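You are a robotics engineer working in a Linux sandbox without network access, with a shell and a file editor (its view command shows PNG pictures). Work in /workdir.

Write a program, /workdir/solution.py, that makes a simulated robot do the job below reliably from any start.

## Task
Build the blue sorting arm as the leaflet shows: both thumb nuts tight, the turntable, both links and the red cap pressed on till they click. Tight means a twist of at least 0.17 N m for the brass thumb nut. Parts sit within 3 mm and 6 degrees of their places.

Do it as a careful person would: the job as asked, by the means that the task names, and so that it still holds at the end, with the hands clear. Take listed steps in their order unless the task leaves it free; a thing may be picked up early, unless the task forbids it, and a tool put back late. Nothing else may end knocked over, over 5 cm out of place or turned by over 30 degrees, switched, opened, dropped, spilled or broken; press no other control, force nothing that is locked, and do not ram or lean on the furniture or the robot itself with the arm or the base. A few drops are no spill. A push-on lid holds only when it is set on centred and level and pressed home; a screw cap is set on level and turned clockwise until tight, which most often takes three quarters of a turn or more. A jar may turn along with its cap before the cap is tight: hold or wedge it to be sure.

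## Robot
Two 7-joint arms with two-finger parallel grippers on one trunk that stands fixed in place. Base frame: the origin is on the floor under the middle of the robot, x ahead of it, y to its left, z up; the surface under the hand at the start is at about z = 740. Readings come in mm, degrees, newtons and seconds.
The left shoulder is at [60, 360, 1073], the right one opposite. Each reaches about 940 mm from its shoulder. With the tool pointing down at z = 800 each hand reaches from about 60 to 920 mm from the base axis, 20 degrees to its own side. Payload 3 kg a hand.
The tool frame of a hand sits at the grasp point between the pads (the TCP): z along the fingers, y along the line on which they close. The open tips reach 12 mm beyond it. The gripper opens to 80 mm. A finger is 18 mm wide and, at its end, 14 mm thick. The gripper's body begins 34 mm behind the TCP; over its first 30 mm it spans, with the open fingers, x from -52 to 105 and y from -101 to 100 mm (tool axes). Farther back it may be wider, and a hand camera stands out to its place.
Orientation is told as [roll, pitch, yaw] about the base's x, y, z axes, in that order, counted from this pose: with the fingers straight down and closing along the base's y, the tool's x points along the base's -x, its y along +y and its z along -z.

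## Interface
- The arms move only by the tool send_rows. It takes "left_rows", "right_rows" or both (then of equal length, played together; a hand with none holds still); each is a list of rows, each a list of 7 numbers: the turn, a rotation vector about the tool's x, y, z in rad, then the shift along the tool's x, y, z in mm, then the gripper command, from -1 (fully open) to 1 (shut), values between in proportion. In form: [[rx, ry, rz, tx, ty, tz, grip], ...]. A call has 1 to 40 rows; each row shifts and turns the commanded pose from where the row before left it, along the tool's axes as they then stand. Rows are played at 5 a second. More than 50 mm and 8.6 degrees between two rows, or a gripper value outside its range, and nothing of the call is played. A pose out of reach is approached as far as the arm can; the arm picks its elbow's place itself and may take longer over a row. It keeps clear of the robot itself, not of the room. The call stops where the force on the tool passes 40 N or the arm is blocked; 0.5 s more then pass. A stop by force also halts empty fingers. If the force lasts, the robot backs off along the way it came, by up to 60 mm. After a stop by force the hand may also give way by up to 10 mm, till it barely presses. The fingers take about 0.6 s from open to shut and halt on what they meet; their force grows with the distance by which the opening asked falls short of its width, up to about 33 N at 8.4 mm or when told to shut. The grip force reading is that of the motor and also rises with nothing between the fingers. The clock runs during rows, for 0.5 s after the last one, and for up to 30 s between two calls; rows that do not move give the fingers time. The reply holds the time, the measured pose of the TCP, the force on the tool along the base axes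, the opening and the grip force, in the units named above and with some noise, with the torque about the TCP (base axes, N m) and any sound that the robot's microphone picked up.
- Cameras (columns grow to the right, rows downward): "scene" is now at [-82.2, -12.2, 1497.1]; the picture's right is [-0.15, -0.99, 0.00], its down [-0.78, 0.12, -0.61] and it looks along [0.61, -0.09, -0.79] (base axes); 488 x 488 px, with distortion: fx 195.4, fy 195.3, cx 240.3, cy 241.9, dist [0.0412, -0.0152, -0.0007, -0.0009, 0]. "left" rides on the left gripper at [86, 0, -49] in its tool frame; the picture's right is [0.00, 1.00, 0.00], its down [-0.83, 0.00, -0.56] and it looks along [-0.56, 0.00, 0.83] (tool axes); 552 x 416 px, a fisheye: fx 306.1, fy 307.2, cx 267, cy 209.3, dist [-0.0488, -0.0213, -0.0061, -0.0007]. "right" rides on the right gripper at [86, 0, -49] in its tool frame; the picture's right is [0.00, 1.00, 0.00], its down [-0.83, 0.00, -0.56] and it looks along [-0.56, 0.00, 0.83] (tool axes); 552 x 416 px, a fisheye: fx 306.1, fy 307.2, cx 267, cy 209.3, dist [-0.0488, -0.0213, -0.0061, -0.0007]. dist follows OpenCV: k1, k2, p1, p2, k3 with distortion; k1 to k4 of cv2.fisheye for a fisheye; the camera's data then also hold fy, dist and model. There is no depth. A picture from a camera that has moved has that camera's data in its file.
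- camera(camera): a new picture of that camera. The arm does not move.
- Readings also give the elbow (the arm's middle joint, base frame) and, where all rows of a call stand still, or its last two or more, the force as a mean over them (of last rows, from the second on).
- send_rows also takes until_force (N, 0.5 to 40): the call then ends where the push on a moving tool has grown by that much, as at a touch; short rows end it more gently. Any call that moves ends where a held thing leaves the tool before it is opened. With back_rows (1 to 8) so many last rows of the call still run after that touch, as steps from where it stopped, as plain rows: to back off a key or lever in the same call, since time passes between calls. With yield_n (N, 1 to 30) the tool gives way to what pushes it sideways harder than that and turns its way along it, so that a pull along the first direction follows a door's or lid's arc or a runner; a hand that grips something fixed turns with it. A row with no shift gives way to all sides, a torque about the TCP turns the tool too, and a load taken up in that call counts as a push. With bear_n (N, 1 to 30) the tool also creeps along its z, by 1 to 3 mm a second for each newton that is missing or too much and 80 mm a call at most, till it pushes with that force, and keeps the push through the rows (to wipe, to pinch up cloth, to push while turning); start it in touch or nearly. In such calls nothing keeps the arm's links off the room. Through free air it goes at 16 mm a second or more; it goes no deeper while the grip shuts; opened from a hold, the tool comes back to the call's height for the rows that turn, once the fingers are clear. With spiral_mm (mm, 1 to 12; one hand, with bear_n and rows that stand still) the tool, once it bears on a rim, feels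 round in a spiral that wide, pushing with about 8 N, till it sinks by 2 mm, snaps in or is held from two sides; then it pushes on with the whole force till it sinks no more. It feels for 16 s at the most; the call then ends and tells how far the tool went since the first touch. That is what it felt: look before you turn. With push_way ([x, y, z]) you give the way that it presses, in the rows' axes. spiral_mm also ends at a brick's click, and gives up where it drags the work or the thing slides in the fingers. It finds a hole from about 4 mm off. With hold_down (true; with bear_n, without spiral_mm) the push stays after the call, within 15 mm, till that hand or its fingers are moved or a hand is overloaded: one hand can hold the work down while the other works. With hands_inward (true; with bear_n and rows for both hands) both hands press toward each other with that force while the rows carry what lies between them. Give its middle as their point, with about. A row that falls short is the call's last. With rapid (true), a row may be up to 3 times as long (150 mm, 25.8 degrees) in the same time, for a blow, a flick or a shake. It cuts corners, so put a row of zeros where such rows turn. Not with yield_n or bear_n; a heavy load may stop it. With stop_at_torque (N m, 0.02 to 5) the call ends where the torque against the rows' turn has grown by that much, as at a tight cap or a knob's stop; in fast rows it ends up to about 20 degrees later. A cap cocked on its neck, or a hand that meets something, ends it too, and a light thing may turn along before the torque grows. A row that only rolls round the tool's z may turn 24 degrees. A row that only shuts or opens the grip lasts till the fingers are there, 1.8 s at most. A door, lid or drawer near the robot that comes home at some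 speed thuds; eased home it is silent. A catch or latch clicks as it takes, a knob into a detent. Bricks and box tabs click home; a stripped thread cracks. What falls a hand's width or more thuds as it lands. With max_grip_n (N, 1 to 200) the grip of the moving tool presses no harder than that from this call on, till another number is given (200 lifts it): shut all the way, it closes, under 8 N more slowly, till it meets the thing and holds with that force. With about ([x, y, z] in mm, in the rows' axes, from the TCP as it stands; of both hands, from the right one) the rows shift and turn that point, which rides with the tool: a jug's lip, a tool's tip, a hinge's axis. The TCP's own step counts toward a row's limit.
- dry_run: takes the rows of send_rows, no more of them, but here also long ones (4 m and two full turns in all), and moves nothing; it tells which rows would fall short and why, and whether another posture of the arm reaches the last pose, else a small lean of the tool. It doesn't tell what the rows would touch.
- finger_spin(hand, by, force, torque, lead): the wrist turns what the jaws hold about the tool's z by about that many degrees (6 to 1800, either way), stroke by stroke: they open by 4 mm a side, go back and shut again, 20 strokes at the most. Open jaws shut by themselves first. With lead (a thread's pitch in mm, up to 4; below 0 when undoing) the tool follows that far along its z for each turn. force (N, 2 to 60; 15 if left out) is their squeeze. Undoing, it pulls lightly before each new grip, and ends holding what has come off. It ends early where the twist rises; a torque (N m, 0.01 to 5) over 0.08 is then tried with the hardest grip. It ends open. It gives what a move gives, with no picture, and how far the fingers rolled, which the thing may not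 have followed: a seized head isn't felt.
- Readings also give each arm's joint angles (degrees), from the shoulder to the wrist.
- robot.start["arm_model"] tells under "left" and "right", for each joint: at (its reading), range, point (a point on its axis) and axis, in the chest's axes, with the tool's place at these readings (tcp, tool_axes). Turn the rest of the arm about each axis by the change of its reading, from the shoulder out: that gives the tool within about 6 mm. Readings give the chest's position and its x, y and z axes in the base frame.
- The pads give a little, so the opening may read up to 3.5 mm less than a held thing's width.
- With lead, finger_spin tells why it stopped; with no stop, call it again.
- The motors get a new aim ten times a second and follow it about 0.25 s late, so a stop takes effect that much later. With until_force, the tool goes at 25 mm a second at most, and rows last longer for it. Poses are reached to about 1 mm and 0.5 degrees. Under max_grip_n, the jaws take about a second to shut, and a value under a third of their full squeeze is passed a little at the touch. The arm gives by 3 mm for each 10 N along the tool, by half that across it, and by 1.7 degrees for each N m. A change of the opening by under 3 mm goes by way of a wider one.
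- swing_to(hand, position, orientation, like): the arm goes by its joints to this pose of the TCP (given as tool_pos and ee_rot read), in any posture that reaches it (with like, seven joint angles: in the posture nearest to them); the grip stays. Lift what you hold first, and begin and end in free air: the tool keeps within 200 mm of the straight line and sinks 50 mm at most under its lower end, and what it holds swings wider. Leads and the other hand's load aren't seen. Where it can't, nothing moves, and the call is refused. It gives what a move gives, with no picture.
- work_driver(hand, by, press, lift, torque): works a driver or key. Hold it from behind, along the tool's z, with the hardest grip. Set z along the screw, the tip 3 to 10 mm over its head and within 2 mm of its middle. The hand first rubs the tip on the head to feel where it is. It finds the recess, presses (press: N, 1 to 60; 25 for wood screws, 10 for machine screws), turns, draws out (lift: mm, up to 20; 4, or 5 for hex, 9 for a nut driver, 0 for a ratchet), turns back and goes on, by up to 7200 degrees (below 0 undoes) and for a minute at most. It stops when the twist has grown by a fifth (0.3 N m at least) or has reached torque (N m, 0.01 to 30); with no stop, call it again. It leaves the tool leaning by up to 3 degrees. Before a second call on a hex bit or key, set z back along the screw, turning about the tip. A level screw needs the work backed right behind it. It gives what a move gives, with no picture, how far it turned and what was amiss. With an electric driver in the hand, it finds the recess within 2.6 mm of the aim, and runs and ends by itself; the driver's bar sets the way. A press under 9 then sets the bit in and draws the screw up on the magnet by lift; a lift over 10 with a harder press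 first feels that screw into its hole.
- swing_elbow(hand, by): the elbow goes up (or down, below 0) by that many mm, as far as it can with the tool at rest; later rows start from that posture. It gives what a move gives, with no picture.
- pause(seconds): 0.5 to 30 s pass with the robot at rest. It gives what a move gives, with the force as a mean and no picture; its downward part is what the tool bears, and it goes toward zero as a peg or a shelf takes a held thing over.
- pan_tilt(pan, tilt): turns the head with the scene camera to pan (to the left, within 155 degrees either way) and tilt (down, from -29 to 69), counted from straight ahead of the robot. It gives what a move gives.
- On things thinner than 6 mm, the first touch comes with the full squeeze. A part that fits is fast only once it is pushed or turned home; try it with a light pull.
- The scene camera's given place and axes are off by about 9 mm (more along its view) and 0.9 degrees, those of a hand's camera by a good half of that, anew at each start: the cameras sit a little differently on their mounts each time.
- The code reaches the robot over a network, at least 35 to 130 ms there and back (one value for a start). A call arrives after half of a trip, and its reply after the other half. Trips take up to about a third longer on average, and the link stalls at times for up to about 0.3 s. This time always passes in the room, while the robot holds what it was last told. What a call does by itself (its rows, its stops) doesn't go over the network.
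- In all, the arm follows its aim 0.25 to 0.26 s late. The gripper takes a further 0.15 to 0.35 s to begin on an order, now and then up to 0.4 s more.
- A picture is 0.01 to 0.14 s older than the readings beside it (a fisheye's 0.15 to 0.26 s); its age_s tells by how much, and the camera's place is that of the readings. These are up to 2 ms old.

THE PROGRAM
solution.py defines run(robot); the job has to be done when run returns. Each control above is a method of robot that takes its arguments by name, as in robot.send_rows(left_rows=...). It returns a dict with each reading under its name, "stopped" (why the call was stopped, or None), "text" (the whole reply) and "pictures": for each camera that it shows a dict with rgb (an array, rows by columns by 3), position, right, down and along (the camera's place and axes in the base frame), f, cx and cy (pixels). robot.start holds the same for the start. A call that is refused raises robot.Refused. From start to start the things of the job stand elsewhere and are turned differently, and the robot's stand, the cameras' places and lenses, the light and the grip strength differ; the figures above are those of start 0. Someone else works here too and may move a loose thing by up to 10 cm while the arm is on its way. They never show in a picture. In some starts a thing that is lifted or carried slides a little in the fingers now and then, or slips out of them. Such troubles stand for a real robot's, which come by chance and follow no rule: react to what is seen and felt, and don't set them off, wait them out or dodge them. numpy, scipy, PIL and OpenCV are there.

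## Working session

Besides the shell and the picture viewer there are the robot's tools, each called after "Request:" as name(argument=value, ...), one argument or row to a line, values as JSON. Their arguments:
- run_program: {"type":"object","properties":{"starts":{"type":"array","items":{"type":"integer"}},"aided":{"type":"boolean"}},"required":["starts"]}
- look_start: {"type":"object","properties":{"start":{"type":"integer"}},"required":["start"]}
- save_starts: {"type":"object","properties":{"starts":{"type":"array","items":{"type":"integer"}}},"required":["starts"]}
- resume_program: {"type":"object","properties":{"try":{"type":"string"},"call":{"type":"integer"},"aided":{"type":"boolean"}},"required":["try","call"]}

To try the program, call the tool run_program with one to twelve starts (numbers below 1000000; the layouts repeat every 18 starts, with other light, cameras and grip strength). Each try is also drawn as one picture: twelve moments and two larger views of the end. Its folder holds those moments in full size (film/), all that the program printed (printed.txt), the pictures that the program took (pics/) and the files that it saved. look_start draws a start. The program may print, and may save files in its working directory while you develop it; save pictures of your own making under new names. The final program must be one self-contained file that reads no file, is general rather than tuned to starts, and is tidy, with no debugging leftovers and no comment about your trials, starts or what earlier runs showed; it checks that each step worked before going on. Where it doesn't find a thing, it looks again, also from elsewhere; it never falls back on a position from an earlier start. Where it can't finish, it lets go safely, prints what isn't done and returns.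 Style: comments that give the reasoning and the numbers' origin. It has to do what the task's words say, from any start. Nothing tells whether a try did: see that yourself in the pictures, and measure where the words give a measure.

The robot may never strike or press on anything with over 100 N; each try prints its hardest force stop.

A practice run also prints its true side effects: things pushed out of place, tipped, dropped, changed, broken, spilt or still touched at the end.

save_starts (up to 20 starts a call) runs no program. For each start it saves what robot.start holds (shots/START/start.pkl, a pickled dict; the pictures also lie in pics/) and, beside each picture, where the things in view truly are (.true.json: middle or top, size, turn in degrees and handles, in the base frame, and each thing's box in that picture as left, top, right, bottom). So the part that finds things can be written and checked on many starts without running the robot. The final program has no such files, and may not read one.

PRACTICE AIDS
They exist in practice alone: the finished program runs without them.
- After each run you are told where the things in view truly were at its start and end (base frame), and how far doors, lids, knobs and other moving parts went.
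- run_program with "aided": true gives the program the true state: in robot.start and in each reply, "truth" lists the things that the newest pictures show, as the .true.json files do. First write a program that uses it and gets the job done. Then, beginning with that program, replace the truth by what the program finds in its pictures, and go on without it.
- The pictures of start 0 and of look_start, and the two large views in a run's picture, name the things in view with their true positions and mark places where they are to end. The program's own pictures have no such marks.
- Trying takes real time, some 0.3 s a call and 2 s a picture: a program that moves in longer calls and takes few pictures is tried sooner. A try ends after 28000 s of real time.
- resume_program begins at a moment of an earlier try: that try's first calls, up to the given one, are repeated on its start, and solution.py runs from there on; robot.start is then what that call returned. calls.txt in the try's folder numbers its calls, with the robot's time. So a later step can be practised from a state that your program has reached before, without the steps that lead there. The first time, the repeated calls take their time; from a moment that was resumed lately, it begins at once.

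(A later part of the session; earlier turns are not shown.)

```bash
cd /workdir; cat src/70_* src/75_* src/80_*
```

```text
# --------------------------------------------------------------------------------------------
# Choosing a grip
# --------------------------------------------------------------------------------------------

BACK = 56.0    # drawn back by this, the fingertips are 10 mm clear of anything that fits before the palm
SPARE = 8.0    # by how much the fingers open wider than the part


class Grips:
    """Ways to hold a part: tool poses in the part's axes, with the width held and a cost."""

    def __init__(self, tools, widths, costs):
        self.tools, self.widths, self.costs = np.array(tools), np.array(widths, float), np.array(costs, float)

    def facing_down(self, poses):
        """Those that can come from above when the part is in one of the poses."""
        kept = (poses[:, 2, :3] @ self.tools[:, :3, 2].T < -0.24).any(0)
        return Grips(self.tools[kept], self.widths[kept], self.costs[kept])


@functools.lru_cache(maxsize=None)
def all_grips(kind):
    """Each of the kind's holds, from every 15 degrees round its closing axis, with the pads more or less on it."""
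    offsets = np.array(list(itertools.product((0, -3, 3, -5.5, 5.5, -8, 8), [0], (0, 2, 4, 6, 8, 10, 11.5))))
    plane = np.array(list(itertools.product(np.arange(-20.5, 21), [0], np.arange(-20.5, 21))))
    found = []
    for point, axis, width, cost in kind.holds:
        first = shift(point) @ align(Y, axis)
        faces = [kind.shape.inside(apply(first, plane + k * (width / 2 - 0.9) * Y)) for k in BOTH]
        contact = apply(first, plane[faces[0] & faces[1]])   # square millimetres where both pads would bear
        for turn, over in itertools.product(range(0, 360, 15), (0, 180)):
            tool = first @ spin(Y, turn) @ spin(Z, over)
            local = apply(inv(tool), contact) + offsets[:, None]
            areas = ((abs(local[..., 0]) < 9) & (abs(local[..., 2] - 0.5) < 11.5)).sum(1)
            found += [(tool @ shift(-offset), width, cost + 40 / (area + 5) + abs(offset) @ (0.22, 0, 0.07))
                      for offset, area in zip(offsets, areas) if area >= 10]
    return Grips(*zip(*found))


class Station:
    """A place where the part is taken or set down, in any of some poses, with the cost of each grip there.

    out: the way the part goes from there, or comes.  Costs are first guessed from the tool's tilt,
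    and only the promising ones are worked out.  A grip that is already taken is judged less strictly.
    """

    def __init__(self, room, arm, part, grips, poses, out, taking=False):
        self.room, self.arm, self.part, self.grips, self.out, self.taking = room, arm, part, grips, out, taking
        self.poses, self.slack = poses, 2.0 * (arm.part is part)
        self.tools = poses[:, None] @ grips.tools
        tilts = angle(self.tools[..., :3, 2], -Z)
        self.costs = np.where(tilts < 76 + 5 * self.slack, tilts / (40 if taking else 20), np.inf)
        for tool in arm.shunned:
            self.costs += 1.5 * ((self.tools[..., :3, :3] * tool[:3, :3]).sum((2, 3)) > 2.85) \
                * (norm(self.tools[..., :3, 3] - tool[:3, 3]) < 12)
        floor = min(Thing(part.shape, poses[0]).bottom, TABLE + MAT)
        lowest = (self.tools[..., 2, :3] @ hand_corners(hand_boxes(0, 20)).T).min(-1) + self.tools[..., 2, 3]
        self.costs[lowest < floor + 0.3 - self.slack] = np.inf
        self.known = np.isinf(self.costs)
        self.points = room.cloud(poses[:, :3, 3], 190 + 2 * part.shape.radius, part)

    def work_out(self, columns):
        rows, columns = np.nonzero(~self.known & np.isin(np.arange(self.known.shape[1]), columns))
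        self.known[rows, columns] = True
        for width in np.unique(self.grips.widths[columns]):
            which = self.grips.widths[columns] == width
            cells = rows[which], columns[which]
            self.costs[cells] += self.cost(self.tools[cells], self.grips.tools[cells[1]], width)

    def cost(self, tools, grips, width):
        """The price of narrow gaps and of joints near their limits; infinite where the hand doesn't fit or reach."""
        room, chain = self.room, self.arm.chain
        costs, left = np.zeros(len(tools)), np.arange(len(tools))

        def charge(test, least, ample, price):
            nonlocal left
            if len(left):
                margin = test(left) + self.slack
                costs[left] += np.where(margin < least, np.inf, price * np.maximum(1 - margin / ample, 0))
                left = left[margin >= least]

        opened, shut = hand_boxes(width, width + SPARE, BACK), hand_boxes(width, width)
        points = self.points[norm(self.points - tools[:, :3, 3].mean(0)) < 200 + np.ptp(tools[:, :3, 3], axis=0).max()]
        charge(lambda i: room.corner_gap(tools[i], hand_corners(opened)), 0.3, 2, 0.4)
        if self.taking:   # all of the part but the faces that are held
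            charge(lambda i: hand_gap(grips[i], hand_boxes(width + 6, width + SPARE, BACK), self.part.shape.cloud), 1.2, 3, 1)
        charge(lambda i: hand_gap(tools[i], opened, points), 1.0, 6, 2)
        for share in (0.4, 1):
            charge(lambda i: hand_gap(shift(share * self.out) @ tools[i], shut, points), 1.0, 4, 1)
        joints = np.zeros((len(tools), 7))

        def reach(i):
            joints[i], spare = chain.solve(tools[i])
            ends = (tools[i] @ shift(-BACK * Z), shift(self.out) @ tools[i])
            return np.min([spare] + [chain.solve(end, joints[i])[1] for end in ends], 0)

        charge(reach, 4, 25, 2)
        charge(lambda i: room.link_gap(self.arm, joints[i], alone=True), 8, 25, 1)
        return costs + 0.6 * ((joints[:, 6] - chain.middle[6]) / chain.span[6]) ** 2

    def best(self, column):
        """The tool's pose and the part's for a grip."""
        row = self.costs[:, column].argmin()
        return self.tools[row, column], self.poses[row]


def best_grip(grips, stations, limit=math.inf):
    """The total cost and number of a grip within 0.5 of the cheapest, or None if there is none under the limit."""
    columns = np.arange(len(grips.costs))
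    while True:
        totals = grips.costs + sum(s.costs.min(0) for s in stations)
        settled = np.all([s.known[s.costs.argmin(0), columns] for s in stations], 0)
        done, open_ = np.where(settled, totals, np.inf), np.where(settled, np.inf, totals)
        if open_.min() >= min(done.min() - 0.5, limit):
            return (done.min(), done.argmin()) if done.min() < limit else None
        batch = np.argsort(open_)[:60]
        for station in stations:
            batch = batch[np.isfinite(open_[batch] + sum(s.costs[:, batch].min(0) for s in stations))]
            station.work_out(batch)
# --------------------------------------------------------------------------------------------
# Planning a carry
# --------------------------------------------------------------------------------------------

HOVER = 26.0   # room under a carried part when it is looked at, enough for one that has slid in the fingers


class Berth:
    """Where a part is to be put: its poses there, the way in, and for how far it is guided."""

    def __init__(self, poses, way=-Z, lead=0, cost=0, final=False):
        self.poses, self.way, self.lead, self.cost, self.final = np.array(poses), way, lead, cost, final

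    def station(self, room, arm, part, grips):
        return Station(room, arm, part, grips, self.poses, -self.way * (self.lead + HOVER))


class Planner:
    def __init__(self, room):
        self.room = room

    def home(self, part):
        goal = self.room.goal(part, part.thread)
        return Berth(goal @ part.kind.alike, goal[:3, :3] @ part.place[:3, :3].T @ part.way,
                     part.lead - part.thread, final=True)

    def spots(self, part):
        """Free places on the board: roomy ones first, then near ones."""
        room, radius = self.room, part.shape.radius
        grid = np.array(list(itertools.product(np.arange(BOARD.low[0], BOARD.high[0], 10),
                                               np.arange(BOARD.low[1], BOARD.high[1], 10), [0])))
        grid = grid[(abs(grid - BOARD.middle) < (BOARD.high - BOARD.low) / 2 - 0.7 * radius - 8)[:, :2].all(1)]
        grid = apply(room.board.pose, grid)
        grid = grid[room.slab_gap(grid + 4 * Z, False) > 3]
        points = room.cloud(grid, 200, part)
        free = cKDTree(points[points[:, 2] > TABLE + MAT + 1, :2]).query(grid[:, :2])[0] - radius
        worth = np.where(free > 10, np.minimum(free, 80) - 0.06 * norm(grid - part.middle), -np.inf)
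        for _ in range(3):
            if np.isfinite(worth.max()):
                spot = grid[worth.argmax()]
                worth[norm(grid - spot) < 90] = -np.inf
                yield spot

    def stopovers(self, part, steepest):
        """Places to set a part down with its axis at most so far from upright.

        The hand can't tilt far near the table, so a part may be let go leaning, as long as it falls back.
        """
        kind = part.kind
        if part.rack is not None:
            yield Berth(self.room.board.pose @ part.rack @ kind.alike, lead=20, cost=1)
        yaws = np.array([spin(Z, yaw) for yaw in range(0, 360, 30)])
        for i, spot in enumerate(self.spots(part)):
            for rest in kind.rests:
                if kind.steepness(rest) <= steepest:
                    corners, height = apply(rest, kind.shape.corners), apply(rest, kind.centre)[2]
                    leans = [(X, 0)]
                    for toward in (X, -X, Y, -Y):
                        tipping = math.degrees(math.atan((corners[corners[:, 2] < 0.5] @ toward).max() / height))
                        leans += [(np.cross(Z, toward), lean) for lean in (8, 16, 24) if lean < 0.7 * tipping]
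                    for axis, lean in leans:
                        poses = shift(spot) @ yaws @ kind.grounded(spin(axis, lean) @ rest)
                        cost = 0.3 * i + lean / 8 + kind.steepness(rest) / 20
                        # The next grip leans toward the part's top; the wrist does that best sideways.
                        yield Berth(poses[abs(poses[:, 0, 2]) < 0.52], cost=cost)

    def carry(self, part, berths, limit=math.inf):
        """The cheapest (arm, tool pose, part's pose as that grip takes it, width, berth), or None."""
        room, plan, poses = self.room, None, part.pose @ part.kind.alike
        grips = all_grips(part.kind).facing_down(poses)
        berths = sorted(berths, key=lambda berth: berth.cost)
        for arm in sorted(room.arms, key=lambda arm: norm(part.middle - arm.chain.shoulder)):
            taking = Station(room, arm, part, grips, poses, (HOVER + 20) * Z, taking=True)
            for berth in berths:
                if berth.cost + (grips.costs + taking.costs.min(0)).min() < limit:
                    found = best_grip(grips, [taking, berth.station(room, arm, part, grips)], limit - berth.cost)
                    if found:
                        limit = found[0] + berth.cost - 0.3
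                        plan = arm, *taking.best(found[1]), grips.widths[found[1]], berth
        return plan

    def next_carry(self, part):
        """Straight home if a fair grip allows it; else to a place where it stands more upright, or more freely."""
        steepness = part.kind.steepness(part.pose)
        return (self.carry(part, [self.home(part)], 9) or self.carry(part, self.stopovers(part, steepness - 35))
                or self.carry(part, [self.home(part)]) or self.carry(part, self.stopovers(part, steepness + 10)))

    def held(self, arm, berths):
        """The cheapest (berth, part's pose there) for the part in the fingers, or None."""
        grips, plan, limit = Grips([inv(arm.hold)], [round(arm.held_width + 0.5)], [0]), None, math.inf
        for berth in berths:
            station = berth.station(self.room, arm, arm.part, grips)
            if found := best_grip(grips, [station], limit - berth.cost):
                limit, plan = found[0] + berth.cost, (berth, station.best(0)[1])
        return plan
# --------------------------------------------------------------------------------------------
# The job
# --------------------------------------------------------------------------------------------

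TIGHT = 0.25   # N m: half as much again as the 0.17 that the task asks for
PITCH = 1.0    # the nuts go down by 1 mm a turn


class Job:
    def __init__(self, robot):
        self.room = Room([Arm(robot, side) for side in ('left', 'right')])
        self.eyes, self.planner = Eyes(self.room), Planner(self.room)

    def go(self, arm, pose):
        self.eyes.use(arm)
        if not self.room.travel(arm, pose):
            raise Trouble(f'the {arm.side} hand has no clear way there')

    def reach_for(self, arm, part, tool, width):
        """Bring the open fingers round a part, looking once more on the way."""
        arm.shunned.append(tool)
        arm.asked = width + SPARE
        self.go(arm, tool @ shift(-BACK * Z))
        try:
            self.eyes.check(self.eyes.picture(arm), part)
        except Trouble:
            arm.shunned.pop()
            raise
        arm.glide(tool @ shift(-4 * Z), 5, until_force=4)
        if not arm.stopped:
            arm.settle(tool @ shift(-4 * Z), 1.0)
            arm.glide(tool, 2, until_force=4)
        if not arm.near(tool, 3, 3):
            arm.glide(arm.aim @ shift(-BACK * Z))
            raise Trouble('the fingers met something on their way to it')
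        arm.shunned.pop()

    def take(self, arm, part, tool, pose, width):
        self.reach_for(arm, part, tool, width)
        arm.open(0)
        arm.send(still=2)
        # By the task, the opening may read up to 3.5 mm less than the width held.
        if not max(width - 4, 2) < arm.opening < width + 2:
            arm.shunned.append(tool)
            self.let_go(arm, width)
            raise Trouble(f'the fingers did not close on its {width:.0f} mm')
        # The pads have centred and squared it; the hand's miss remains along them.
        miss = untwist(inv(arm.pose) @ tool) * (1, 0, 1, 0, 1, 0)
        arm.part, arm.hold, arm.held_width = part, twist(miss) @ inv(tool) @ pose, arm.opening
        part.fitted = False
        arm.glide(shift((HOVER + 20) * Z) @ arm.aim, 5, until_force=12)
        if arm.stopped:
            arm.send(still=3)
            arm.shunned.append(tool)
            self.let_go(arm, width)
            raise Trouble('it is caught on something')

    def let_go(self, arm, width):
        if arm.part:
            arm.part.pose, arm.part = arm.pose @ arm.hold, None
        arm.open(width + SPARE)
        arm.send(still=1)
        arm.glide(arm.aim @ shift(-BACK * Z))

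    def bring(self, arm, berths):
        """Carry the held part to just before a berth and look at it there; returns the berth and its pose in it."""
        for _ in range(3):
            plan = self.planner.held(arm, berths)
            if not plan:
                break
            berth, pose = plan
            hover = shift(-berth.way * (berth.lead + HOVER)) @ pose
            self.go(arm, hover @ inv(arm.hold))
            view = self.eyes.measure_hold(arm)
            if np.less(apart(arm.pose @ arm.hold, hover), (5, 5)).all():
                if berth.final:
                    self.eyes.measure_mates(arm.part, self.eyes.build_views + [view])
                return berth, pose
        raise Trouble('the hand can not bring it there as it is held')

    def seat(self, arm, entry, home):
        """Feel the held part along the way between two of its poses; True once it is within 2 mm of the end."""
        entry, home = (pose @ inv(arm.hold) for pose in (entry, home))
        way = unit(home[:3, 3] - entry[:3, 3])

        def short():
            return (home[:3, 3] - arm.pose[:3, 3]) @ way

        arm.clicked = False
        arm.glide(entry, 5, until_force=4)
        if not arm.stopped:
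            arm.settle(entry)
        for _ in range(4):
            arm.glide(shift(way * (short() + 2)) @ arm.aim, 2, until_force=3)
            before = short()
            if arm.clicked or before < 1.5:
                break
            # A plain push first: a spiral drags the work about when the part is already in its slot.
            arm.bear(way, 6)
            if short() > max(before - 1.5, 2) and not arm.clicked:
                arm.bear(way, 6, spiral_mm=3)
            if short() > before - 1.5 or short() < 1.5:
                break
        if arm.part.clicks and short() < 5:
            for force in (8, 13):
                if not arm.clicked:
                    arm.bear(way, force)
        return arm.clicked or short() < 2

    def put(self, arm, berths):
        """Put the held part in a berth and let go; True if that was its final place."""
        part, room = arm.part, self.room
        for _ in range(3):
            berth, pose = self.bring(arm, berths)
            entry = shift(-berth.way * (berth.lead + 3)) @ pose
            if berth.final:
                entry, pose = (part.kind.nearest(room.goal(part, back), pose) for back in (part.lead + 3, part.thread))
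            if self.seat(arm, entry, pose) and (arm.clicked or not (berth.final and part.clicks)):
                self.let_go(arm, arm.held_width + 0.5)
                return berth.final
            arm.glide(shift(entry[:3, 3] - berth.way * HOVER - (arm.aim @ arm.hold)[:3, 3]) @ arm.aim, 4)
        raise Trouble('it does not go in')

    def tighten(self, nut):
        """Screw a nut down from straight above, with the fingertips 2 mm short of its underside."""
        room = self.room
        grips = Grips([shift(0, 0, 14.2) @ POINTING_DOWN], [24.5], [0])
        nut.pose = shift(0, 0, nut.pose[2, 3] - room.goal(nut)[2, 3]) @ room.goal(nut)
        stations = [Station(room, arm, nut, grips, nut.pose @ NUT.alike, HOVER * Z) for arm in room.arms]
        found = [(best[0] - 0.5 * (s.arm is self.eyes.active), s) for s in stations if (best := best_grip(grips, [s]))]
        if not found:
            raise Trouble('no hand reaches it from straight above')
        station = min(found, key=lambda f: f[0])[1]
        arm = station.arm
        self.reach_for(arm, nut, station.best(0)[0], 24.5)
        arm.settle(station.best(0)[0])
        # Fingers that roll without taking the nut along must not run down onto the clamp plate.
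        lowest = room.goal(nut)[2, 3] + 12.5
        while (turns := (arm.pose[2, 3] - lowest) / PITCH) > 0.3:
            arm.read(arm.robot.finger_spin(hand=arm.side, by=min(360 * turns, 1080), torque=TIGHT, lead=PITCH))
            arm.aim, arm.asked = arm.pose, arm.opening
            if arm.stopped:
                break
        tight = 'torque asked for' in arm.stopped
        arm.glide(arm.aim @ shift(-BACK * Z))
        if not tight:
            raise Trouble('it did not come tight')

    def attempt(self, part):
        """One carry of the part, to its place or to a stopover."""
        eyes, planner = self.eyes, self.planner
        for arm in self.room.arms:
            if arm.part:
                self.put(arm, list(planner.stopovers(arm.part, 180)))
        part.missing = False
        eyes.find_lost()
        if part.pose is None or not eyes.measure(part):
            raise Trouble('it is not to be seen')
        if not (part.thread and self.on_stud(part)):
            plan = planner.next_carry(part)
            if not plan:
                raise Trouble('there is no grip on it')
            arm, tool, pose, width, berth = plan
            self.take(arm, part, tool, pose, width)
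            if not self.put(arm, [berth]):
                return
            if not eyes.verify(part, part.thread):
                raise Trouble('it does not sit in its place')
        if part.thread:
            part.fitted = False
            self.tighten(part)
            if not eyes.verify(part):
                raise Trouble('it is tight, but not down on the clamp plate')

    def on_stud(self, nut):
        off = apply(inv(self.room.goal(nut)), nut.pose[:3, 3])
        return norm(off[:2]) < 2.5 and off[2] < nut.thread + 2.5 and nut.kind.steepness(nut.pose) < 15

    def build(self, part):
        for _ in range(8):
            try:
                self.attempt(part)
            except Trouble as trouble:
                print(f'{part.name}: {trouble}')
            if part.fitted:
                for arm in self.room.arms:
                    arm.shunned.clear()
                return True
        return False

    def finish(self):
        """Set down what is still held, and take both hands clear."""
        for arm in self.room.arms:
            try:
                if arm.part:
                    self.put(arm, list(self.planner.stopovers(arm.part, 180)))
                self.eyes.park(arm)
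            except Trouble as trouble:
                print(f'while clearing up: {trouble}')


def run(robot):
    job = Job(robot)
    try:
        job.eyes.survey()
        for part in job.room.parts:
            if not job.build(part):
                break
    except Trouble as trouble:
        print(trouble)
    job.finish()
    left = [part.name for part in job.room.parts if not part.fitted]
    print('Not done: ' + ', '.join(left) if left else 'The sorting arm is built.')
```

```bash
cd /workdir; cat dev/log.py dev/brief.py dev/data.py dev/fake.py dev/p1.py; ls runs | tail -20; ls runs/020_start21 runs/020_start21/pics | head -30; du -sh runs; df -h . | tail -1
```

```text
# ---- dev tail: logging and saving of views
import pickle, time, os, traceback, builtins
LOG = open('log.txt', 'w')
CLOCK = [0.0]; TRUTH = [None]
np.set_printoptions(suppress=True, linewidth=200, precision=1)
def log(*a):
    builtins.print(f'[{CLOCK[0]:6.1f}]', *a, file=LOG, flush=True)
def print(*a):
    log('PRINT', *a); builtins.print(*a)
def p6(T):
    return None if T is None else np.r_[T[:3, 3], Rotation.from_matrix(T[:3, :3]).as_euler('xyz', degrees=True)].round(1)
def d6(T):
    return untwist(T) * np.repeat([1, 180 / math.pi], 3)
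SHOTS = []
class Tap:
    def __init__(s, r): s.r = r; s.start = r.start; s.Refused = r.Refused; s.last = None; s.n = 0
    def __getattr__(s, k):
        f = getattr(s.r, k)
        def g(**kw):
            s.n += 1
            out = f(**kw)
            if k == 'camera': s.last = out
            CLOCK[0] = out.get('clock', CLOCK[0])
            if out.get('truth'): TRUTH[0] = out['truth']
            side = kw.get('hand') or ('left' if 'left_rows' in kw else 'right')
            opts = {a: b for a, b in kw.items() if a in ('until_force', 'bear_n', 'spiral_mm', 'yield_n', 'by')}
            if k != 'dry_run' and k != 'camera' and (out.get('stopped') or out.get('heard') or 'bear_n' in opts or 'by' in opts):
                log(f'      #{s.n}', opts, np.array(out[side + '_tool_pos']), 'F', np.array(out[side + '_force']), 'o', out[side + '_opening'],
                    str(out.get('stopped') or '').replace('the force on the tool changed by as much as was asked', 'touch')[:70].split(';')[0], 'HEARD ' + str(out['heard']) if out.get('heard') else '',
                    out.get('fingers rolled', ''))
            if k == 'dry_run' and 'every row' not in out['text']: log('      dry', out['text'][:150])
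            return out
        return g
WORDS = {'large servo': 'large servo', 'clamp plate': 'clamp', 'thumb nut': 'nut', 'turntable': 'turntable', 'side plate': 'side', 'small servo': 'small', 'bridge': 'bridge', 'link': 'link', 'electromagnet': 'electro', 'wooden head': 'head', 'forearm': 'forearm', 'red cap': 'cap'}
def true(part, pose=None):
    pose = part.pose if pose is None else pose
    ts = [t for t in TRUTH[0] or [] if WORDS[part.kind.name] in t['name']]
    if not ts or pose is None: return ''
    m = apply(pose, part.shape.middle); t = min(ts, key=lambda t: norm(m - t['centre']))
    return f"err {m - t['centre']} tilt {angle(pose[:3, 2], Z):.0f}/{t['tilt']} yaw {bearing(pose[:3, 0]):.0f}/{t['yaw'] + 90:.0f}"
def wrap(cls, name, before=None, after=None):
    f = getattr(cls, name)
    def g(self, *a, **k):
        if before: before(self, *a, **k)
        out = f(self, *a, **k)
        if after: after(out, self, *a, **k)
        return out
    setattr(cls, name, g)
def shot(v, self, arm):
    r = arm.robot.last; v.number = len(SHOTS)
    SHOTS.append(dict(side=arm.side, call=arm.robot.n, tool=arm.pose, given=arm.camera.given, mount=arm.camera.mount, truth=r.get('truth'), tag=traceback.extract_stack()[-3].name + '/' + traceback.extract_stack()[-5].name,
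                      pic={k: x for k, x in r['pictures'][arm.side].items() if k != 'rgb'}, arms=[(a.opening, a.pose) for a in self.room.arms], holds=[a.part and a.hold for a in self.room.arms],
                      poses=[t.pose for t in (self.room.base, self.room.board, self.room.racks, self.room.leaflet, *self.room.parts)]))
    pickle.dump(SHOTS, open('shots.pkl', 'wb'))
wrap(Eyes, 'picture', None, shot)
SHARES = []
_refine = refine
def refine(*a, **k):
    SHARES.append(_refine(*a, **k)); return SHARES[-1]
def surveyed(out, self):
    log('base', p6(self.room.base.pose), 'leaflet', p6(inv(self.room.base.pose) @ self.room.leaflet.pose))
    for p in self.room.parts:
        if p.rack is None or p.pose is None or p.kind is FOREARM: log('  ', p.name, p6(p.pose))
wrap(Eyes, 'survey', None, surveyed)
wrap(Eyes, 'measure', None, lambda out, s, p: log(f'  measure v{len(SHOTS) - 1}', p.name, out, f'{SHARES[-1]:.2f}', p6(p.pose), true(p)))
wrap(Eyes, 'verify', None, lambda out, s, p, raised=0: log(f'  verify v{len(SHOTS) - 1}', out, f'{SHARES[-1]:.2f}', p.pose is not None and d6(inv(s.room.base.pose @ p.place) @ p.pose), true(p), 'base', p6(s.room.base.pose)[[0, 1, 5]]))
H = [None]
wrap(Eyes, 'measure_hold', lambda s, a: H.__setitem__(0, a.hold), lambda out, s, a: log(f'  hold v{len(SHOTS) - 1}', f'{SHARES[-1]:.2f}', 'change', np.r_[apply(a.hold, a.part.kind.centre) - apply(H[0], a.part.kind.centre), d6(a.hold @ inv(H[0]))[3:]], true(a.part)))
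wrap(Eyes, 'find_lost', lambda s: s.room.lost() and log('  find', [(p.name, p.last_seen) for p in s.room.lost()]))
wrap(Job, 'build', lambda s, p: log('==', p.name))
wrap(Job, 'take', lambda s, a, p, tool, pose, w: log('  take', a.side, 'w', w, 'tcp', (inv(pose) @ tool)[:3, 3], 'tilt %.0f yaw %.0f' % (angle(tool[:3, 2], -Z), bearing(-tool[:3, 0]))),
     lambda out, s, a, p, tool, pose, w: log('  taken o', a.opening, 'miss', d6(a.hold @ inv(inv(tool) @ pose))))
S = [None]
def seat0(s, a, entry, home): S[0] = home; log('  seat at', p6(home), 'tilt %.0f' % angle(a.pose[:3, 2], -Z))
wrap(Job, 'seat', seat0, lambda out, s, a, entry, home: log('  seated', out, 'click' if a.clicked else '', d6(inv(home) @ a.pose @ a.hold)))
_play = Arm.play
def play(self, poses, **options):
    _play(self, poses, **options)
    d = apart(self.pose, self.aim)
    if not options and (d[0] > 8 or d[1] > 4) and len(poses) < 40: log('      lag', self.side, len(poses), np.round(d, 1), np.degrees(self.joints).round())
Arm.play = play
_run = run
def run(robot):
    try: _run(Tap(robot))
    except Exception:
        log(traceback.format_exc()); builtins.print(traceback.format_exc()[-600:])
    log('end, cpu', round(time.process_time()), 'pictures', len(SHOTS))
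"""short report of a batch: python3 dev/brief.py 020"""
import sys,glob,re
for d in sorted(glob.glob(f'/workdir/runs/{sys.argv[1]}_*'),key=lambda d:int(d.split('start')[1])):
    L=open(d+'/log.txt').read().splitlines(); n=int(d.split('start')[1])
    snaps=sum('HEARD snap' in l for l in L); tq=sum('torque asked' in l for l in L)
    print(f'--- {n} (layout {n%18}) snaps {snaps} tight {tq} spirals {sum("spiral_mm" in l for l in L)} unseated {sum("seated False" in l for l in L)} lag {sum(" lag " in l for l in L)}',re.sub(' +',' ',L[-1]))
    last=None
    for l in L:
        if 'PRINT' in l or 'Error' in l or ('HEARD' in l and 'snap' not in l) or 'find [' in l:
            t=re.sub(' +',' ',l).replace('PRINT ','').replace('array','')[:150]
            if t.split(']',1)[-1]!=last: print('   ',t)
            last=t.split(']',1)[-1]
"""offline access to logged views"""
import pickle,glob,time
from fake import *
def save(name,rgb,k=1):
    if k!=1: rgb=cv2.resize(rgb,None,fx=k,fy=k,interpolation=cv2.INTER_CUBIC)
    cv2.imwrite(name,np.ascontiguousarray(np.clip(rgb,0,255).astype(np.uint8)[:,:,::-1]))
def load(run,only=None):
    d=glob.glob(f'/workdir/runs/{run}')[0]; S=pickle.load(open(d+'/shots.pkl','rb'))
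    fs=[f for f in sorted(glob.glob(d+'/pics/*.png'),key=lambda f:int(f.split('/')[-1].split('_')[0])) if '/000_' not in f and 'scene' not in f]
    cams={}; V=[]
    for i,(s,f) in enumerate(zip(S,fs)):
        assert s['side'] in f.split('/')[-1]
        if only is not None and i not in only: V.append(None); continue
        rgb=cv2.imread(f)[:,:,::-1].copy()
        if s['side'] not in cams:
            c=cams[s['side']]=Camera(dict(s['pic'],rgb=rgb),s['tool']); c.given=s['given']; c.mount=s['mount']
        hands=[Thing(hand_shape(round(o),side==s['side']),p) for side,(o,p) in zip(('left','right'),s['arms'])]
        v=View(rgb,cams[s['side']],s['tool'],hands); v.rgb=rgb; v.tag=s['tag']; v.side=s['side']; v.truth=s['truth']; v.number=i; v.poses=s['poses']; v.shot=s
        V.append(v)
    return V
def truths(V):
    T={}
    for v in V:
        for t in v.truth or []:
            if not any(n==t['name'] and norm(np.array(c)-t['centre'])<5 for n,c in T): T[(t['name'],tuple(t['centre']))]=t
    return list(T.values())
def draw(v,things,centre=None,half=None,k=2,others=(),gamma=.8,text=''):
    if centre is None: A=np.array([[k,0,0],[0,k,0.]]); size=(int(552*k),int(416*k))
    else:
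        c=v.project(np.array(centre,float)); A=np.array([[k,0,k*(half-c[0])],[0,k,k*(half-c[1])]]); size=(int(2*half*k),)*2
    im=cv2.warpAffine(v.rgb,A,size,flags=cv2.INTER_CUBIC); im=(255*(im/255.)**gamma).astype(np.uint8)
    for t in things:
        if t.pose is None: continue
        px=v.trace(t,[o for o in [*things,*others] if o is not t and o.pose is not None])[1]
        for p in px@A[:,:2].T+A[:,2]: cv2.circle(im,(int(round(p[0])),int(round(p[1]))),1,(255,255,0),-1)
    cv2.putText(im,f'{v.number} {text}',(3,14),0,.5,(255,0,0),1)
    return im
def grid(ims,out,cols=4):
    H=max(i.shape[0] for i in ims);W=max(i.shape[1] for i in ims)
    ims=[np.pad(i,((0,H-i.shape[0]),(0,W-i.shape[1]),(0,0))) for i in ims]
    while len(ims)%cols: ims.append(ims[0]*0)
    save(out,np.vstack([np.hstack(ims[i:i+cols]) for i in range(0,len(ims),cols)]))
RUNS=['016_start19']+[f'017_start{n}' for n in (36,38,40,41,43,46,47,48,52,53)]
def startof(run): return int(run.split('start')[1])
def p6(T): return np.round(np.r_[T[:3,3],Rotation.from_matrix(T[:3,:3]).as_euler('xyz',degrees=True)],2)
np.set_printoptions(suppress=True,linewidth=200,precision=2)
def calibrated(run,fixed=False):
    V=load(run); B=shift(*BS[startof(run)%18],749)
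    base=Thing(BASE,B.copy()); vs=[v for v in V if v.tag in('calib','first','over')]
    cams=list({id(v.camera):v.camera for v in vs}.values())
    fit([base],vs,[],(.01,.01,.01,.01,.01,.01) if fixed else (10,10,.3,.1,.1,3),(24,18,14,10,8,6,4,3,2,2,2),cameras=cams)
    return V,base,B
import pickle,json
from sol import *
class Fake:
    def __init__(s,n): s.start=pickle.load(open(f'/workdir/shots/{n}/start.pkl','rb'))
BS=[(570,-95),(620,-95),(620,5),(570,5),(670,-95),(670,55),(620,5),(520,55),(620,-45),(720,-95),(670,5),(620,-145),(620,-145),(670,-95),(720,-45),(620,-45),(570,5),(670,-95)]
def tool(p,yaw=0,pitch=0): return shift(p)@spin(Z,yaw)@spin(Y,pitch)@POINTING_DOWN
def mkroom(n):
    r=Fake(n%18); arms=[Arm(r,s) for s in ('left','right')]; room=Room(arms)
    B=shift(*BS[n%18],749)
    room.base.pose=room.board.pose=room.racks.pose=B
    room.leaflet.pose=B@shift(175,0,-9)@LEAFLET_LEAN
    return room
"""plan every part of every layout from the true poses"""
from fake import *
import sys,time,glob
KIND={'large servo':SERVO,'blue bridge':BRIDGE,'round electromagnet':MAGNET,'wooden magnet head':HEAD,'blue forearm':FOREARM,'brass thumb nut':NUT,'blue turntable':TURNTABLE,'red end cap':CAP}
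def truth(n):
    T={}
    for f in glob.glob(f'/workdir/shots/{n}/pics/*.true.json'):
        d=json.load(open(f))
        for t in (d['things'] if isinstance(d,dict) else d): T[(t['name'],tuple(np.round(np.array(t['centre'])/6)))]=t
    return list(T.values())
def setup(n):
    room=mkroom(n); B=room.base.pose
    for p in room.parts:
        if p.rack is not None: p.pose=B@p.rack
    done=set()
    for t in truth(n):
        k=KIND.get(t['name'])
        if not k: continue
        ps=[p for p in room.parts if p.kind is k and id(p) not in done]
        if not ps or (k is NUT and any(id(p) in done and p.kind is k and norm(p.middle-t['centre'])<8 for p in room.parts)): continue
        p=ps[0]; done.add(id(p))
        if k is FOREARM and t['tilt']==0: continue
        yaw=t['yaw'] if 'yaw' in t else t['turn']
        if k is FOREARM: pose=spin(Z,yaw+90)@k.rests[0]
        else:
            pose=spin(Z,yaw+90)
            if t['tilt']>80: pose=pose@spin(X,t['tilt'])
            elif t['tilt']:
                l=apply(inv(B),t['centre'])-BOARD.middle; out=np.array([np.sign(l[0]),0,0]) if abs(l[0])-165>abs(l[1])-340 else np.array([0,np.sign(l[1]),0])
                pose=spin(np.cross(Z,out),t['tilt'])@pose
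        p.pose=shift(t['centre']-apply(pose,k.shape.middle))@pose
        if t['tilt'] in (0,180) or t['tilt']>80 or k is FOREARM: p.pose=shift(0,0,room.floor(p.middle)-p.bottom)@p.pose
        p.pose=k.rolled(p.pose)
    return room
if __name__=='__main__':
  for n in map(int,sys.argv[1:]):
    room=setup(n); pl=Planner(room); print('layout',n,[p.name for p in room.lost()])
    for p in room.parts:
        for hop in range(3):
            t0=time.time(); plan=pl.next_carry(p)
            if not plan: print('  ',p.name,'NO PLAN',round(time.time()-t0,1)); break
            arm,tool_,pose,w,berth=plan; g=inv(pose)@tool_
            arm.part,arm.hold,arm.held_width=p,inv(g),w-.5; h=pl.held(arm,[berth]); arm.part=None
            print(f'   {p.name:17s}{arm.side:5s} w{w:.0f} tcp',np.round(g[:3,3],1),'tilt %d->%d'%(angle(tool_[:3,2],-Z),angle((h[1]@g)[:3,2],-Z)),'' if berth.final else f'STOPOVER {np.round(h[1][:3,3])} steep {p.kind.steepness(h[1]):.0f}',f't={time.time()-t0:.1f}')
            if berth.final: break
            p.pose=p.kind.levelled(h[1]); p.pose=shift(0,0,749-p.bottom)@p.pose
        p.pose=room.goal(p); p.fitted=True
017_start47
017_start48
017_start52
017_start53
018_start19
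018_start20
018_start26
019_start19
020_start18
020_start21
020_start22
020_start23
020_start24
020_start25
020_start27
020_start28
020_start32
020_start33
020_start34
020_start35
runs/020_start21:
calls.txt
film
film.png
log.txt
pics
printed.txt
shots.pkl
solution.py

runs/020_start21/pics:
000_left.json
000_left.png
000_right.json
000_right.png
000_scene.json
000_scene.png
006_right.json
006_right.png
009_right.json
009_right.png
013_right.json
013_right.png
016_right.json
016_right.png
020_right.json
020_right.png
024_right.json
024_right.png
027_right.json
659M	runs
/dev/vda        252G  2.1G   80G   3% /
```

```bash
cd /workdir; grep -n "== right link" -A45 runs/020_start21/log.txt | cut -c1-210 | sed 's/  */ /g'
```

```text
120:[1011.8] == right link
121-[1021.4] measure v80 right link True 0.76 [643.1 142.1 747.7 1.1 0.6 -0.3] err [-1.4 1.3 -1.3] tilt 1/90 yaw -0/90
122-[1021.4] take left w 6.0 tcp [-0. 0. 60.] tilt 1 yaw -0
123-[1040.6] taken o 5.6 miss [ 0.8 0. -0.4 -0. 0. -0. ]
124-[1044.3] hold v82 0.96 change [-0.7 0. -0.3 0.2 -0.3 0.8] err [-0.7 -0.2 -0.6] tilt 2/88 yaw 1/92
125-[1044.3] seat at [570.7 -45.4 835.7 -1.5 -0.6 1.6] tilt 2
126-[1048.7] #437 {'until_force': 3} [569.9 -43.3 895.9] F [ 0.7 -0.1 -0.5] o 5.6 stopped in row 7 (left hand): touch 
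127-[1050.2] #438 {'bear_n': 8} [569.2 -37.2 896.2] F [ 1.1 -4.6 1.6] o 5.6 HEARD snap 
128-[1050.2] seated True click [-0.7 5.4 1.4 -1.3 -0.2 -0.2]
129-[1062.4] verify v84 False 0.84 [ 1.6 -1. 0.6 1.9 -1. 0.6] err [-0.1 0.1 0.1] tilt 2/92 yaw 0/91 base [568.4 5.4 -0.2]
130-[1062.4] PRINT right link: it does not sit in its place
131-[1067.7] measure v86 right link True 0.32 [569.3 -46.1 834.9 1.8 -1. 0.8] err [-0.5 0.6 -0.1] tilt 2/92 yaw 1/91
132-[1067.7] take right w 6.0 tcp [-0. 0. 66.] tilt 2 yaw 1
133-[1090.5] taken o 5.6 miss [-0.5 0. -0.1 -0. -0. -0. ]
134-[1092.6] hold v88 0.84 change [-0.2 -0.8 -0.1 1.2 0.4 0.8] err [-0.4 -1.1 -0.7] tilt 3/88 yaw 1/91
135-[1092.6] seat at [570.3 -45.8 835.7 -1. -0.4 1.5] tilt 2
136-[1094.7] #470 {'until_force': 4} [569. -59.7 900.6] F [ 0.2 -1.5 -1. ] o 5.4 stopped in row 6 (right hand): touch 
137-[1096.0] #471 {'until_force': 3} [569.2 -59.2 900.8] F [ 0.7 -0.6 0.2] o 5.4 stopped in row 3 (right hand): touch 
138-[1097.4] #472 {'bear_n': 6} [569.6 -56.8 901.1] F [-0.3 -3.6 -0.9] o 5.8 
139-[1098.7] #473 {'until_force': 3} [570.6 -56.7 901.6] F [-0.3 -2.9 -0.4] o 5.8 stopped in row 3 (right hand): touch 
140-[1100.2] #474 {'bear_n': 6} [570.6 -56.4 901.4] F [ 0.5 -5.2 0.6] o 5.9 
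141-[1115.2] #475 {'bear_n': 6, 'spiral_mm': 3} [563.4 -49.2 902.6] F [ 0. -2.9 0.3] o 5.8 stopped in row 4 (right hand): it sank and bears again, or is held fro 
142-[1116.4] #476 {'until_force': 3} [563.6 -48.7 902.8] F [ 0.8 -2.6 0.2] o 5.8 stopped in row 3 (right hand): touch 
143-[1117.9] #477 {'bear_n': 6} [563.6 -47.5 903.2] F [-0.1 -5. 2. ] o 5.8 
144-[1131.6] #478 {'bear_n': 6, 'spiral_mm': 3} [567.8 -43.2 907. ] F [ 3.3 -6. 2. ] o 6.5 
145-[1133.0] #479 {'bear_n': 8} [567.3 -41.7 906.5] F [ 2.5 -6.6 1.4] o 6.6 
146-[1134.5] #480 {'bear_n': 13} [566.7 -37.4 906.5] F [ 2. -7.7 2.2] o 7.4 
147-[1134.5] seated True [-1.7 7.2 5.2 0.2 -0.3 -1.3]
148-[1141.3] hold v89 0.87 change [ 0.4 -0.1 0. 0.1 0.2 0. ] err [-1.2 -0.6 -0.8] tilt 1/89 yaw 2/92
149-[1141.3] seat at [570.1 -46.2 835.6 -0.6 -0.3 1.3] tilt 1
150-[1143.3] #487 {'until_force': 4} [569.9 -59.5 900.2] F [ 0.1 -1.2 -0.9] o 5.7 stopped in row 6 (right hand): touch 
151-[1144.8] #488 {'until_force': 3} [570.1 -58.9 900.7] F [ 0.8 -0.9 -0.7] o 5.7 stopped in row 4 (right hand): touch 
152-[1146.2] #489 {'bear_n': 6} [570.5 -56.8 901.2] F [-0.4 -5.6 0.7] o 5.7 
153-[1147.5] #490 {'until_force': 3} [570.6 -56.2 901.4] F [ 0.4 -3. 0. ] o 5.8 stopped in row 3 (right hand): touch 
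154-[1149.0] #491 {'bear_n': 6} [570.7 -56. 901.1] F [-0.4 -5.4 1.1] o 5.5 
155-[1165.9] #492 {'bear_n': 6, 'spiral_mm': 3} [563.7 -52.8 904. ] F [-0.1 -5.4 -0.1] o 6.3 
156-[1167.3] #493 {'until_force': 3} [564.4 -51.5 904.8] F [-0.2 -4.5 0.3] o 6.3 stopped in row 4 (right hand): touch 
157-[1168.8] #494 {'bear_n': 6} [564.4 -51.8 904.3] F [-0.5 -5.7 1.7] o 6.3 
158-[1179.9] #495 {'bear_n': 6, 'spiral_mm': 3} [567. -46. 908.5] F [-0.7 -3.3 0.1] o 5.8 stopped in row 4 (right hand): it sank and bears again, or is held fro 
159-[1181.3] #496 {'bear_n': 8} [567.1 -44.5 908.3] F [-0.1 -6.1 0.7] o 5.8 
160-[1182.8] #497 {'bear_n': 13} [567.4 -39.3 908.9] F [-0.4 -9.1 1.9] o 6.6 
161-[1182.8] seated True [-1. 5. 7.5 -0.8 -0.4 -0.2]
162-[1189.6] hold v90 0.91 change [-0.4 -0. 0.1 0. -0.1 0. ] err [-0.7 -0.2 -0.2] tilt 2/89 yaw 1/92
163-[1189.6] seat at [569.9 -46.6 835.7 -0.8 -0.3 1.3] tilt 1
164-[1191.7] #504 {'until_force': 4} [568. -59. 901.2] F [ 0. -1.5 -0.7] o 5.4 stopped in row 6 (right hand): touch 
165-[1193.0] #505 {'until_force': 3} [568.1 -58.1 901.4] F [ 0.6 -1.9 -0.6] o 5.4 stopped in row 3 (right hand): touch 
```

```bash
cd /workdir; grep -n "== right link" -A32 runs/020_start22/log.txt | cut -c1-210 | sed 's/  */ /g'; echo; grep -n "== right link" -A40 runs/020_start18/log.txt | cut -c1-210 | sed 's/  */ /g'
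```

```text
140:[1164.7] == right link
141-[1174.7] measure v98 right link True 0.73 [745.4 40.3 748.6 0.4 -0.2 0.4] err [ 0.2 -0. -0.4] tilt 0/90 yaw 0/90
142-[1174.7] take right w 6.0 tcp [ 0. 0. 60.] tilt 0 yaw 0
143-[1187.9] taken o 5.6 miss [ 0. 0. 0.4 -0. -0. -0. ]
144-[1191.7] hold v100 0.94 change [ 0.7 -0.2 0.5 0.2 -1.2 0.8] err [ 0. -0.2 -0.8] tilt 1/91 yaw -1/89
145-[1191.7] seat at [ 669.9 -145.6 836.3 0.4 0.4 -0.7] tilt 1
146-[1199.7] #565 {'until_force': 3} [ 671.8 -146.4 897.3] F [-0.1 -1. 1. ] o 5.6 stopped in row 7 (right hand): touch 
147-[1201.1] #566 {'bear_n': 8} [ 672.4 -140.5 897.4] F [-1.2 -4.6 0.9] o 5.6 HEARD snap 
148-[1201.1] seated True click [ 0.3 4.4 0.3 -0.9 0.5 -0. ]
149-[1211.8] verify v102 False 0.83 [ 0.6 -1.2 0.7 0.8 2. 0.6] err [-0.3 -0. -0.1] tilt 2/91 yaw 0/90 base [668.7 -94.7 -0.1]
150-[1211.8] PRINT right link: it does not sit in its place
151-[1216.7] measure v104 right link True 0.37 [ 669.2 -146.4 835.9 0.8 2. -0. ] err [-0.4 0.1 -0.1] tilt 2/91 yaw -0/90
152-[1216.7] take right w 6.0 tcp [-0. -0. 64.] tilt 2 yaw -0
153-[1233.8] taken o 5.5 miss [-0.8 -0. 0.1 -0. -0. 0. ]
154-[1236.1] hold v106 0.86 change [ 0.1 -0.3 0.7 0.2 -0.6 0.9] err [-0.4 -0.6 -0.6] tilt 0/90 yaw -2/89
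155-[1236.1] seat at [ 669.4 -144.1 836.1 0.4 0.1 -0.8] tilt 0
156-[1237.9] #595 {'until_force': 4} [ 669. -162.5 901. ] F [ 0.2 -1.9 0.9] o 5.5 stopped in row 5 (right hand): touch 
157-[1239.3] #596 {'until_force': 3} [ 669. -161.3 901.2] F [ 0.8 -2.8 1.6] o 5.5 stopped in row 4 (right hand): touch 
158-[1240.8] #597 {'bear_n': 6} [ 669.1 -159.6 901.8] F [ 1.3 -5.1 2.7] o 5.5 
159-[1242.1] #598 {'until_force': 3} [ 669.4 -159.7 902. ] F [-0.4 -4.3 1. ] o 5.5 stopped in row 3 (right hand): touch 
160-[1243.5] #599 {'bear_n': 6} [ 669.5 -159.3 901.9] F [ 0.1 -5.2 2.6] o 5.5 
161-[1248.2] #600 {'bear_n': 6, 'spiral_mm': 3} [ 669.6 -151.3 902.8] F [ 0.5 -2.5 -0.6] o 5.5 stopped in row 4 (right hand): it sank and bears again, or is held fro 
162-[1249.3] #601 {'until_force': 3} [ 669.3 -151.4 902.7] F [ 0.1 -1.7 -1.5] o 5.5 stopped in row 3 (right hand): touch 
163-[1250.8] #602 {'bear_n': 6} [ 669.6 -149.9 902.9] F [-0.6 -4.5 1.1] o 5.5 
164-[1252.2] #603 {'until_force': 3} [ 669.7 -148.2 903.7] F [ 0.1 -4.3 -0.7] o 6.1 stopped in row 4 (right hand): touch 
165-[1253.7] #604 {'bear_n': 6} [ 669.7 -148.9 903.3] F [ 0.7 -5.6 0.2] o 6.1 
166-[1270.6] #605 {'bear_n': 6, 'spiral_mm': 3} [ 663.6 -146.4 909.5] F [ 3.2 -5.1 -1.4] o 5.8 
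167-[1272.0] #606 {'bear_n': 8} [ 663.8 -144.7 910.4] F [ 2.1 -7. 1.3] o 5.9 
168-[1273.4] #607 {'bear_n': 13} [ 663.9 -140.9 911.2] F [ 2.7 -8.7 3.1] o 6.8 
169-[1273.4] seated True [-4.4 2.4 10.3 -1. -0.7 0.1]
170-[1280.0] hold v107 0.83 change [-0.3 -0. 0.2 0. -1.5 0.2] err [-0.5 -0.2 -0.5] tilt 1/91 yaw -1/90
171-[1280.0] seat at [ 669.5 -143.9 836. 0.8 -0.1 -1. ] tilt 1
172-[1281.9] #614 {'until_force': 4} [ 669.4 -161.6 901.6] F [ 1.4 -1.5 0.2] o 5.4 stopped in row 6 (right hand): touch 

148:[1162.5] == right link
149-[1170.2] measure v88 right link True 0.81 [642.9 40.4 748.1 0.2 1.3 -0.2] err [-1.1 0.2 -0.9] tilt 1/90 yaw -0/90
150-[1170.2] take left w 6.0 tcp [-0. 0. 60.] tilt 1 yaw -0
151-[1193.9] taken o 5.5 miss [-0.1 0. -0. -0. 0. -0. ]
152-[1197.7] hold v90 0.89 change [-1.2 0.2 0.1 0.2 -1.9 0.1] err [ 0.1 0.7 -1. ] tilt 2/90 yaw -0/90
153-[1197.7] seat at [ 570.4 -144.5 835.7 0.9 -1.1 0.1] tilt 1
154-[1203.4] #569 {'bear_n': 8} [ 568.2 -139.1 897.5] F [ 0.5 -6.3 0.7] o 5.9 
155-[1204.8] #570 {'bear_n': 13} [ 567.9 -136.1 898.4] F [ 0.6 -9.9 1.2] o 5.8 
156-[1204.8] seated True [-0.5 8.7 2.6 -1. -0.1 -0.4]
157-[1211.4] hold v91 0.90 change [-0.2 0.1 0.1 -0.2 0.5 -0.2] err [ 0.3 -0.2 -0.8] tilt 1/91 yaw -0/90
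158-[1211.4] seat at [ 570.5 -144.8 835.7 0.9 -1. 0.3] tilt 2
159-[1221.9] #583 {'bear_n': 8} [ 567.5 -139.5 897.3] F [-0.2 -4. 1.3] o 5.6 
160-[1223.3] #584 {'bear_n': 13} [ 567.3 -135.6 898.2] F [-0.6 -8.3 2. ] o 6.0 
161-[1223.3] seated True [-0.9 9.1 2.2 -1.3 -0.2 0.1]
162-[1230.0] hold v92 0.91 change [-0.1 0. -0. -0. 0.1 -0.2] err [ 0.6 -0.1 -1.2] tilt 1/91 yaw 0/90
163-[1230.0] seat at [ 570.4 -144.8 835.5 1.3 -0.8 0.6] tilt 1
164-[1238.1] #595 {'bear_n': 8} [ 568.4 -139.7 897.6] F [ 0.9 -3.2 0.9] o 5.6 
165-[1239.5] #596 {'bear_n': 13} [ 567.4 -135.9 898.4] F [-0.1 -9.1 0.6] o 5.8 
166-[1239.5] seated True [-0.5 9.5 2.5 -1.1 -0.3 -0.3]
167-[1244.9] PRINT right link: it does not go in
168-[1249.0] hold v93 0.86 change [-0.2 0. 0.3 0.1 0.6 -0.3] err [ 0.7 0.5 -1.2] tilt 0/90 yaw 0/90
169-[1249.0] seat at [643.9 40.8 748. -0. -0. 0.3] tilt 1
170-[1253.9] #605 {'until_force': 3} [642.5 40.9 828.1] F [0.5 0.1 1.4] o 5.6 stopped in row 5 (left hand): touch 
171-[1255.3] #606 {'bear_n': 6} [643. 40.9 823.8] F [ 2.9 -0.1 1.6] o 5.6 
172-[1257.4] #607 {'until_force': 3} [643.1 41. 812. ] F [ 3.8 -1. -1. ] o 5.6 stopped in row 7 (left hand): touch 
173-[1258.8] #608 {'bear_n': 6} [643.4 41.2 809.4] F [ 3. -1.7 2.7] o 5.6 
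174-[1260.2] #609 {'bear_n': 8} [643.2 41.1 808.4] F [2.9 0. 7.5] o 5.6 
175-[1261.5] #610 {'bear_n': 13} [643.3 41. 808.3] F [ 1.1 0.3 13.1] o 5.6 
176-[1261.5] seated True [ 1.2 0.5 -0.1 -0. -0.3 0.1]
177-[1280.3] measure v95 right link True 0.87 [644.4 40.9 748.2 0.1 -0. 0.2] err [-0.6 -0.2 -0.8] tilt 0/90 yaw 0/90
178-[1280.3] take left w 6.0 tcp [ 0. 0. 60.] tilt 0 yaw 0
179-[1296.7] taken o 5.7 miss [0.1 0. 0. 0. 0.1 0. ]
180-[1302.5] hold v97 0.90 change [-1. 0.2 0. 0.1 -0.3 -0.2] err [-0. 0.7 -1. ] tilt 1/91 yaw 1/90
181-[1302.5] seat at [ 570.5 -144.5 835.7 1. -0.7 0.9] tilt 1
182-[1313.1] #642 {'bear_n': 8} [ 570. -140.1 897.1] F [-0.5 -3.9 2. ] o 5.7 
183-[1314.5] #643 {'bear_n': 13} [ 569.6 -136.4 897.8] F [-0.7 -8.4 2.3] o 6.0 
184-[1314.5] seated True [ 1.1 8.6 1.9 -0.8 -0.3 -0.5]
185-[1321.0] hold v98 0.86 change [-0.3 0.2 0.2 -0.2 0.4 -0.8] err [ 0.6 0.7 -1.5] tilt 2/92 yaw 2/91
186-[1321.0] seat at [ 570.4 -144.6 836. 0.4 -0.7 0.8] tilt 2
187-[1328.0] #653 {'bear_n': 8} [ 567.2 -138.7 897.4] F [ 0.2 -4.4 -1.5] o 5.8 HEARD snap 
188-[1328.0] seated True click [-0.9 5.9 1.1 -0.8 -0.2 -0.1]
```

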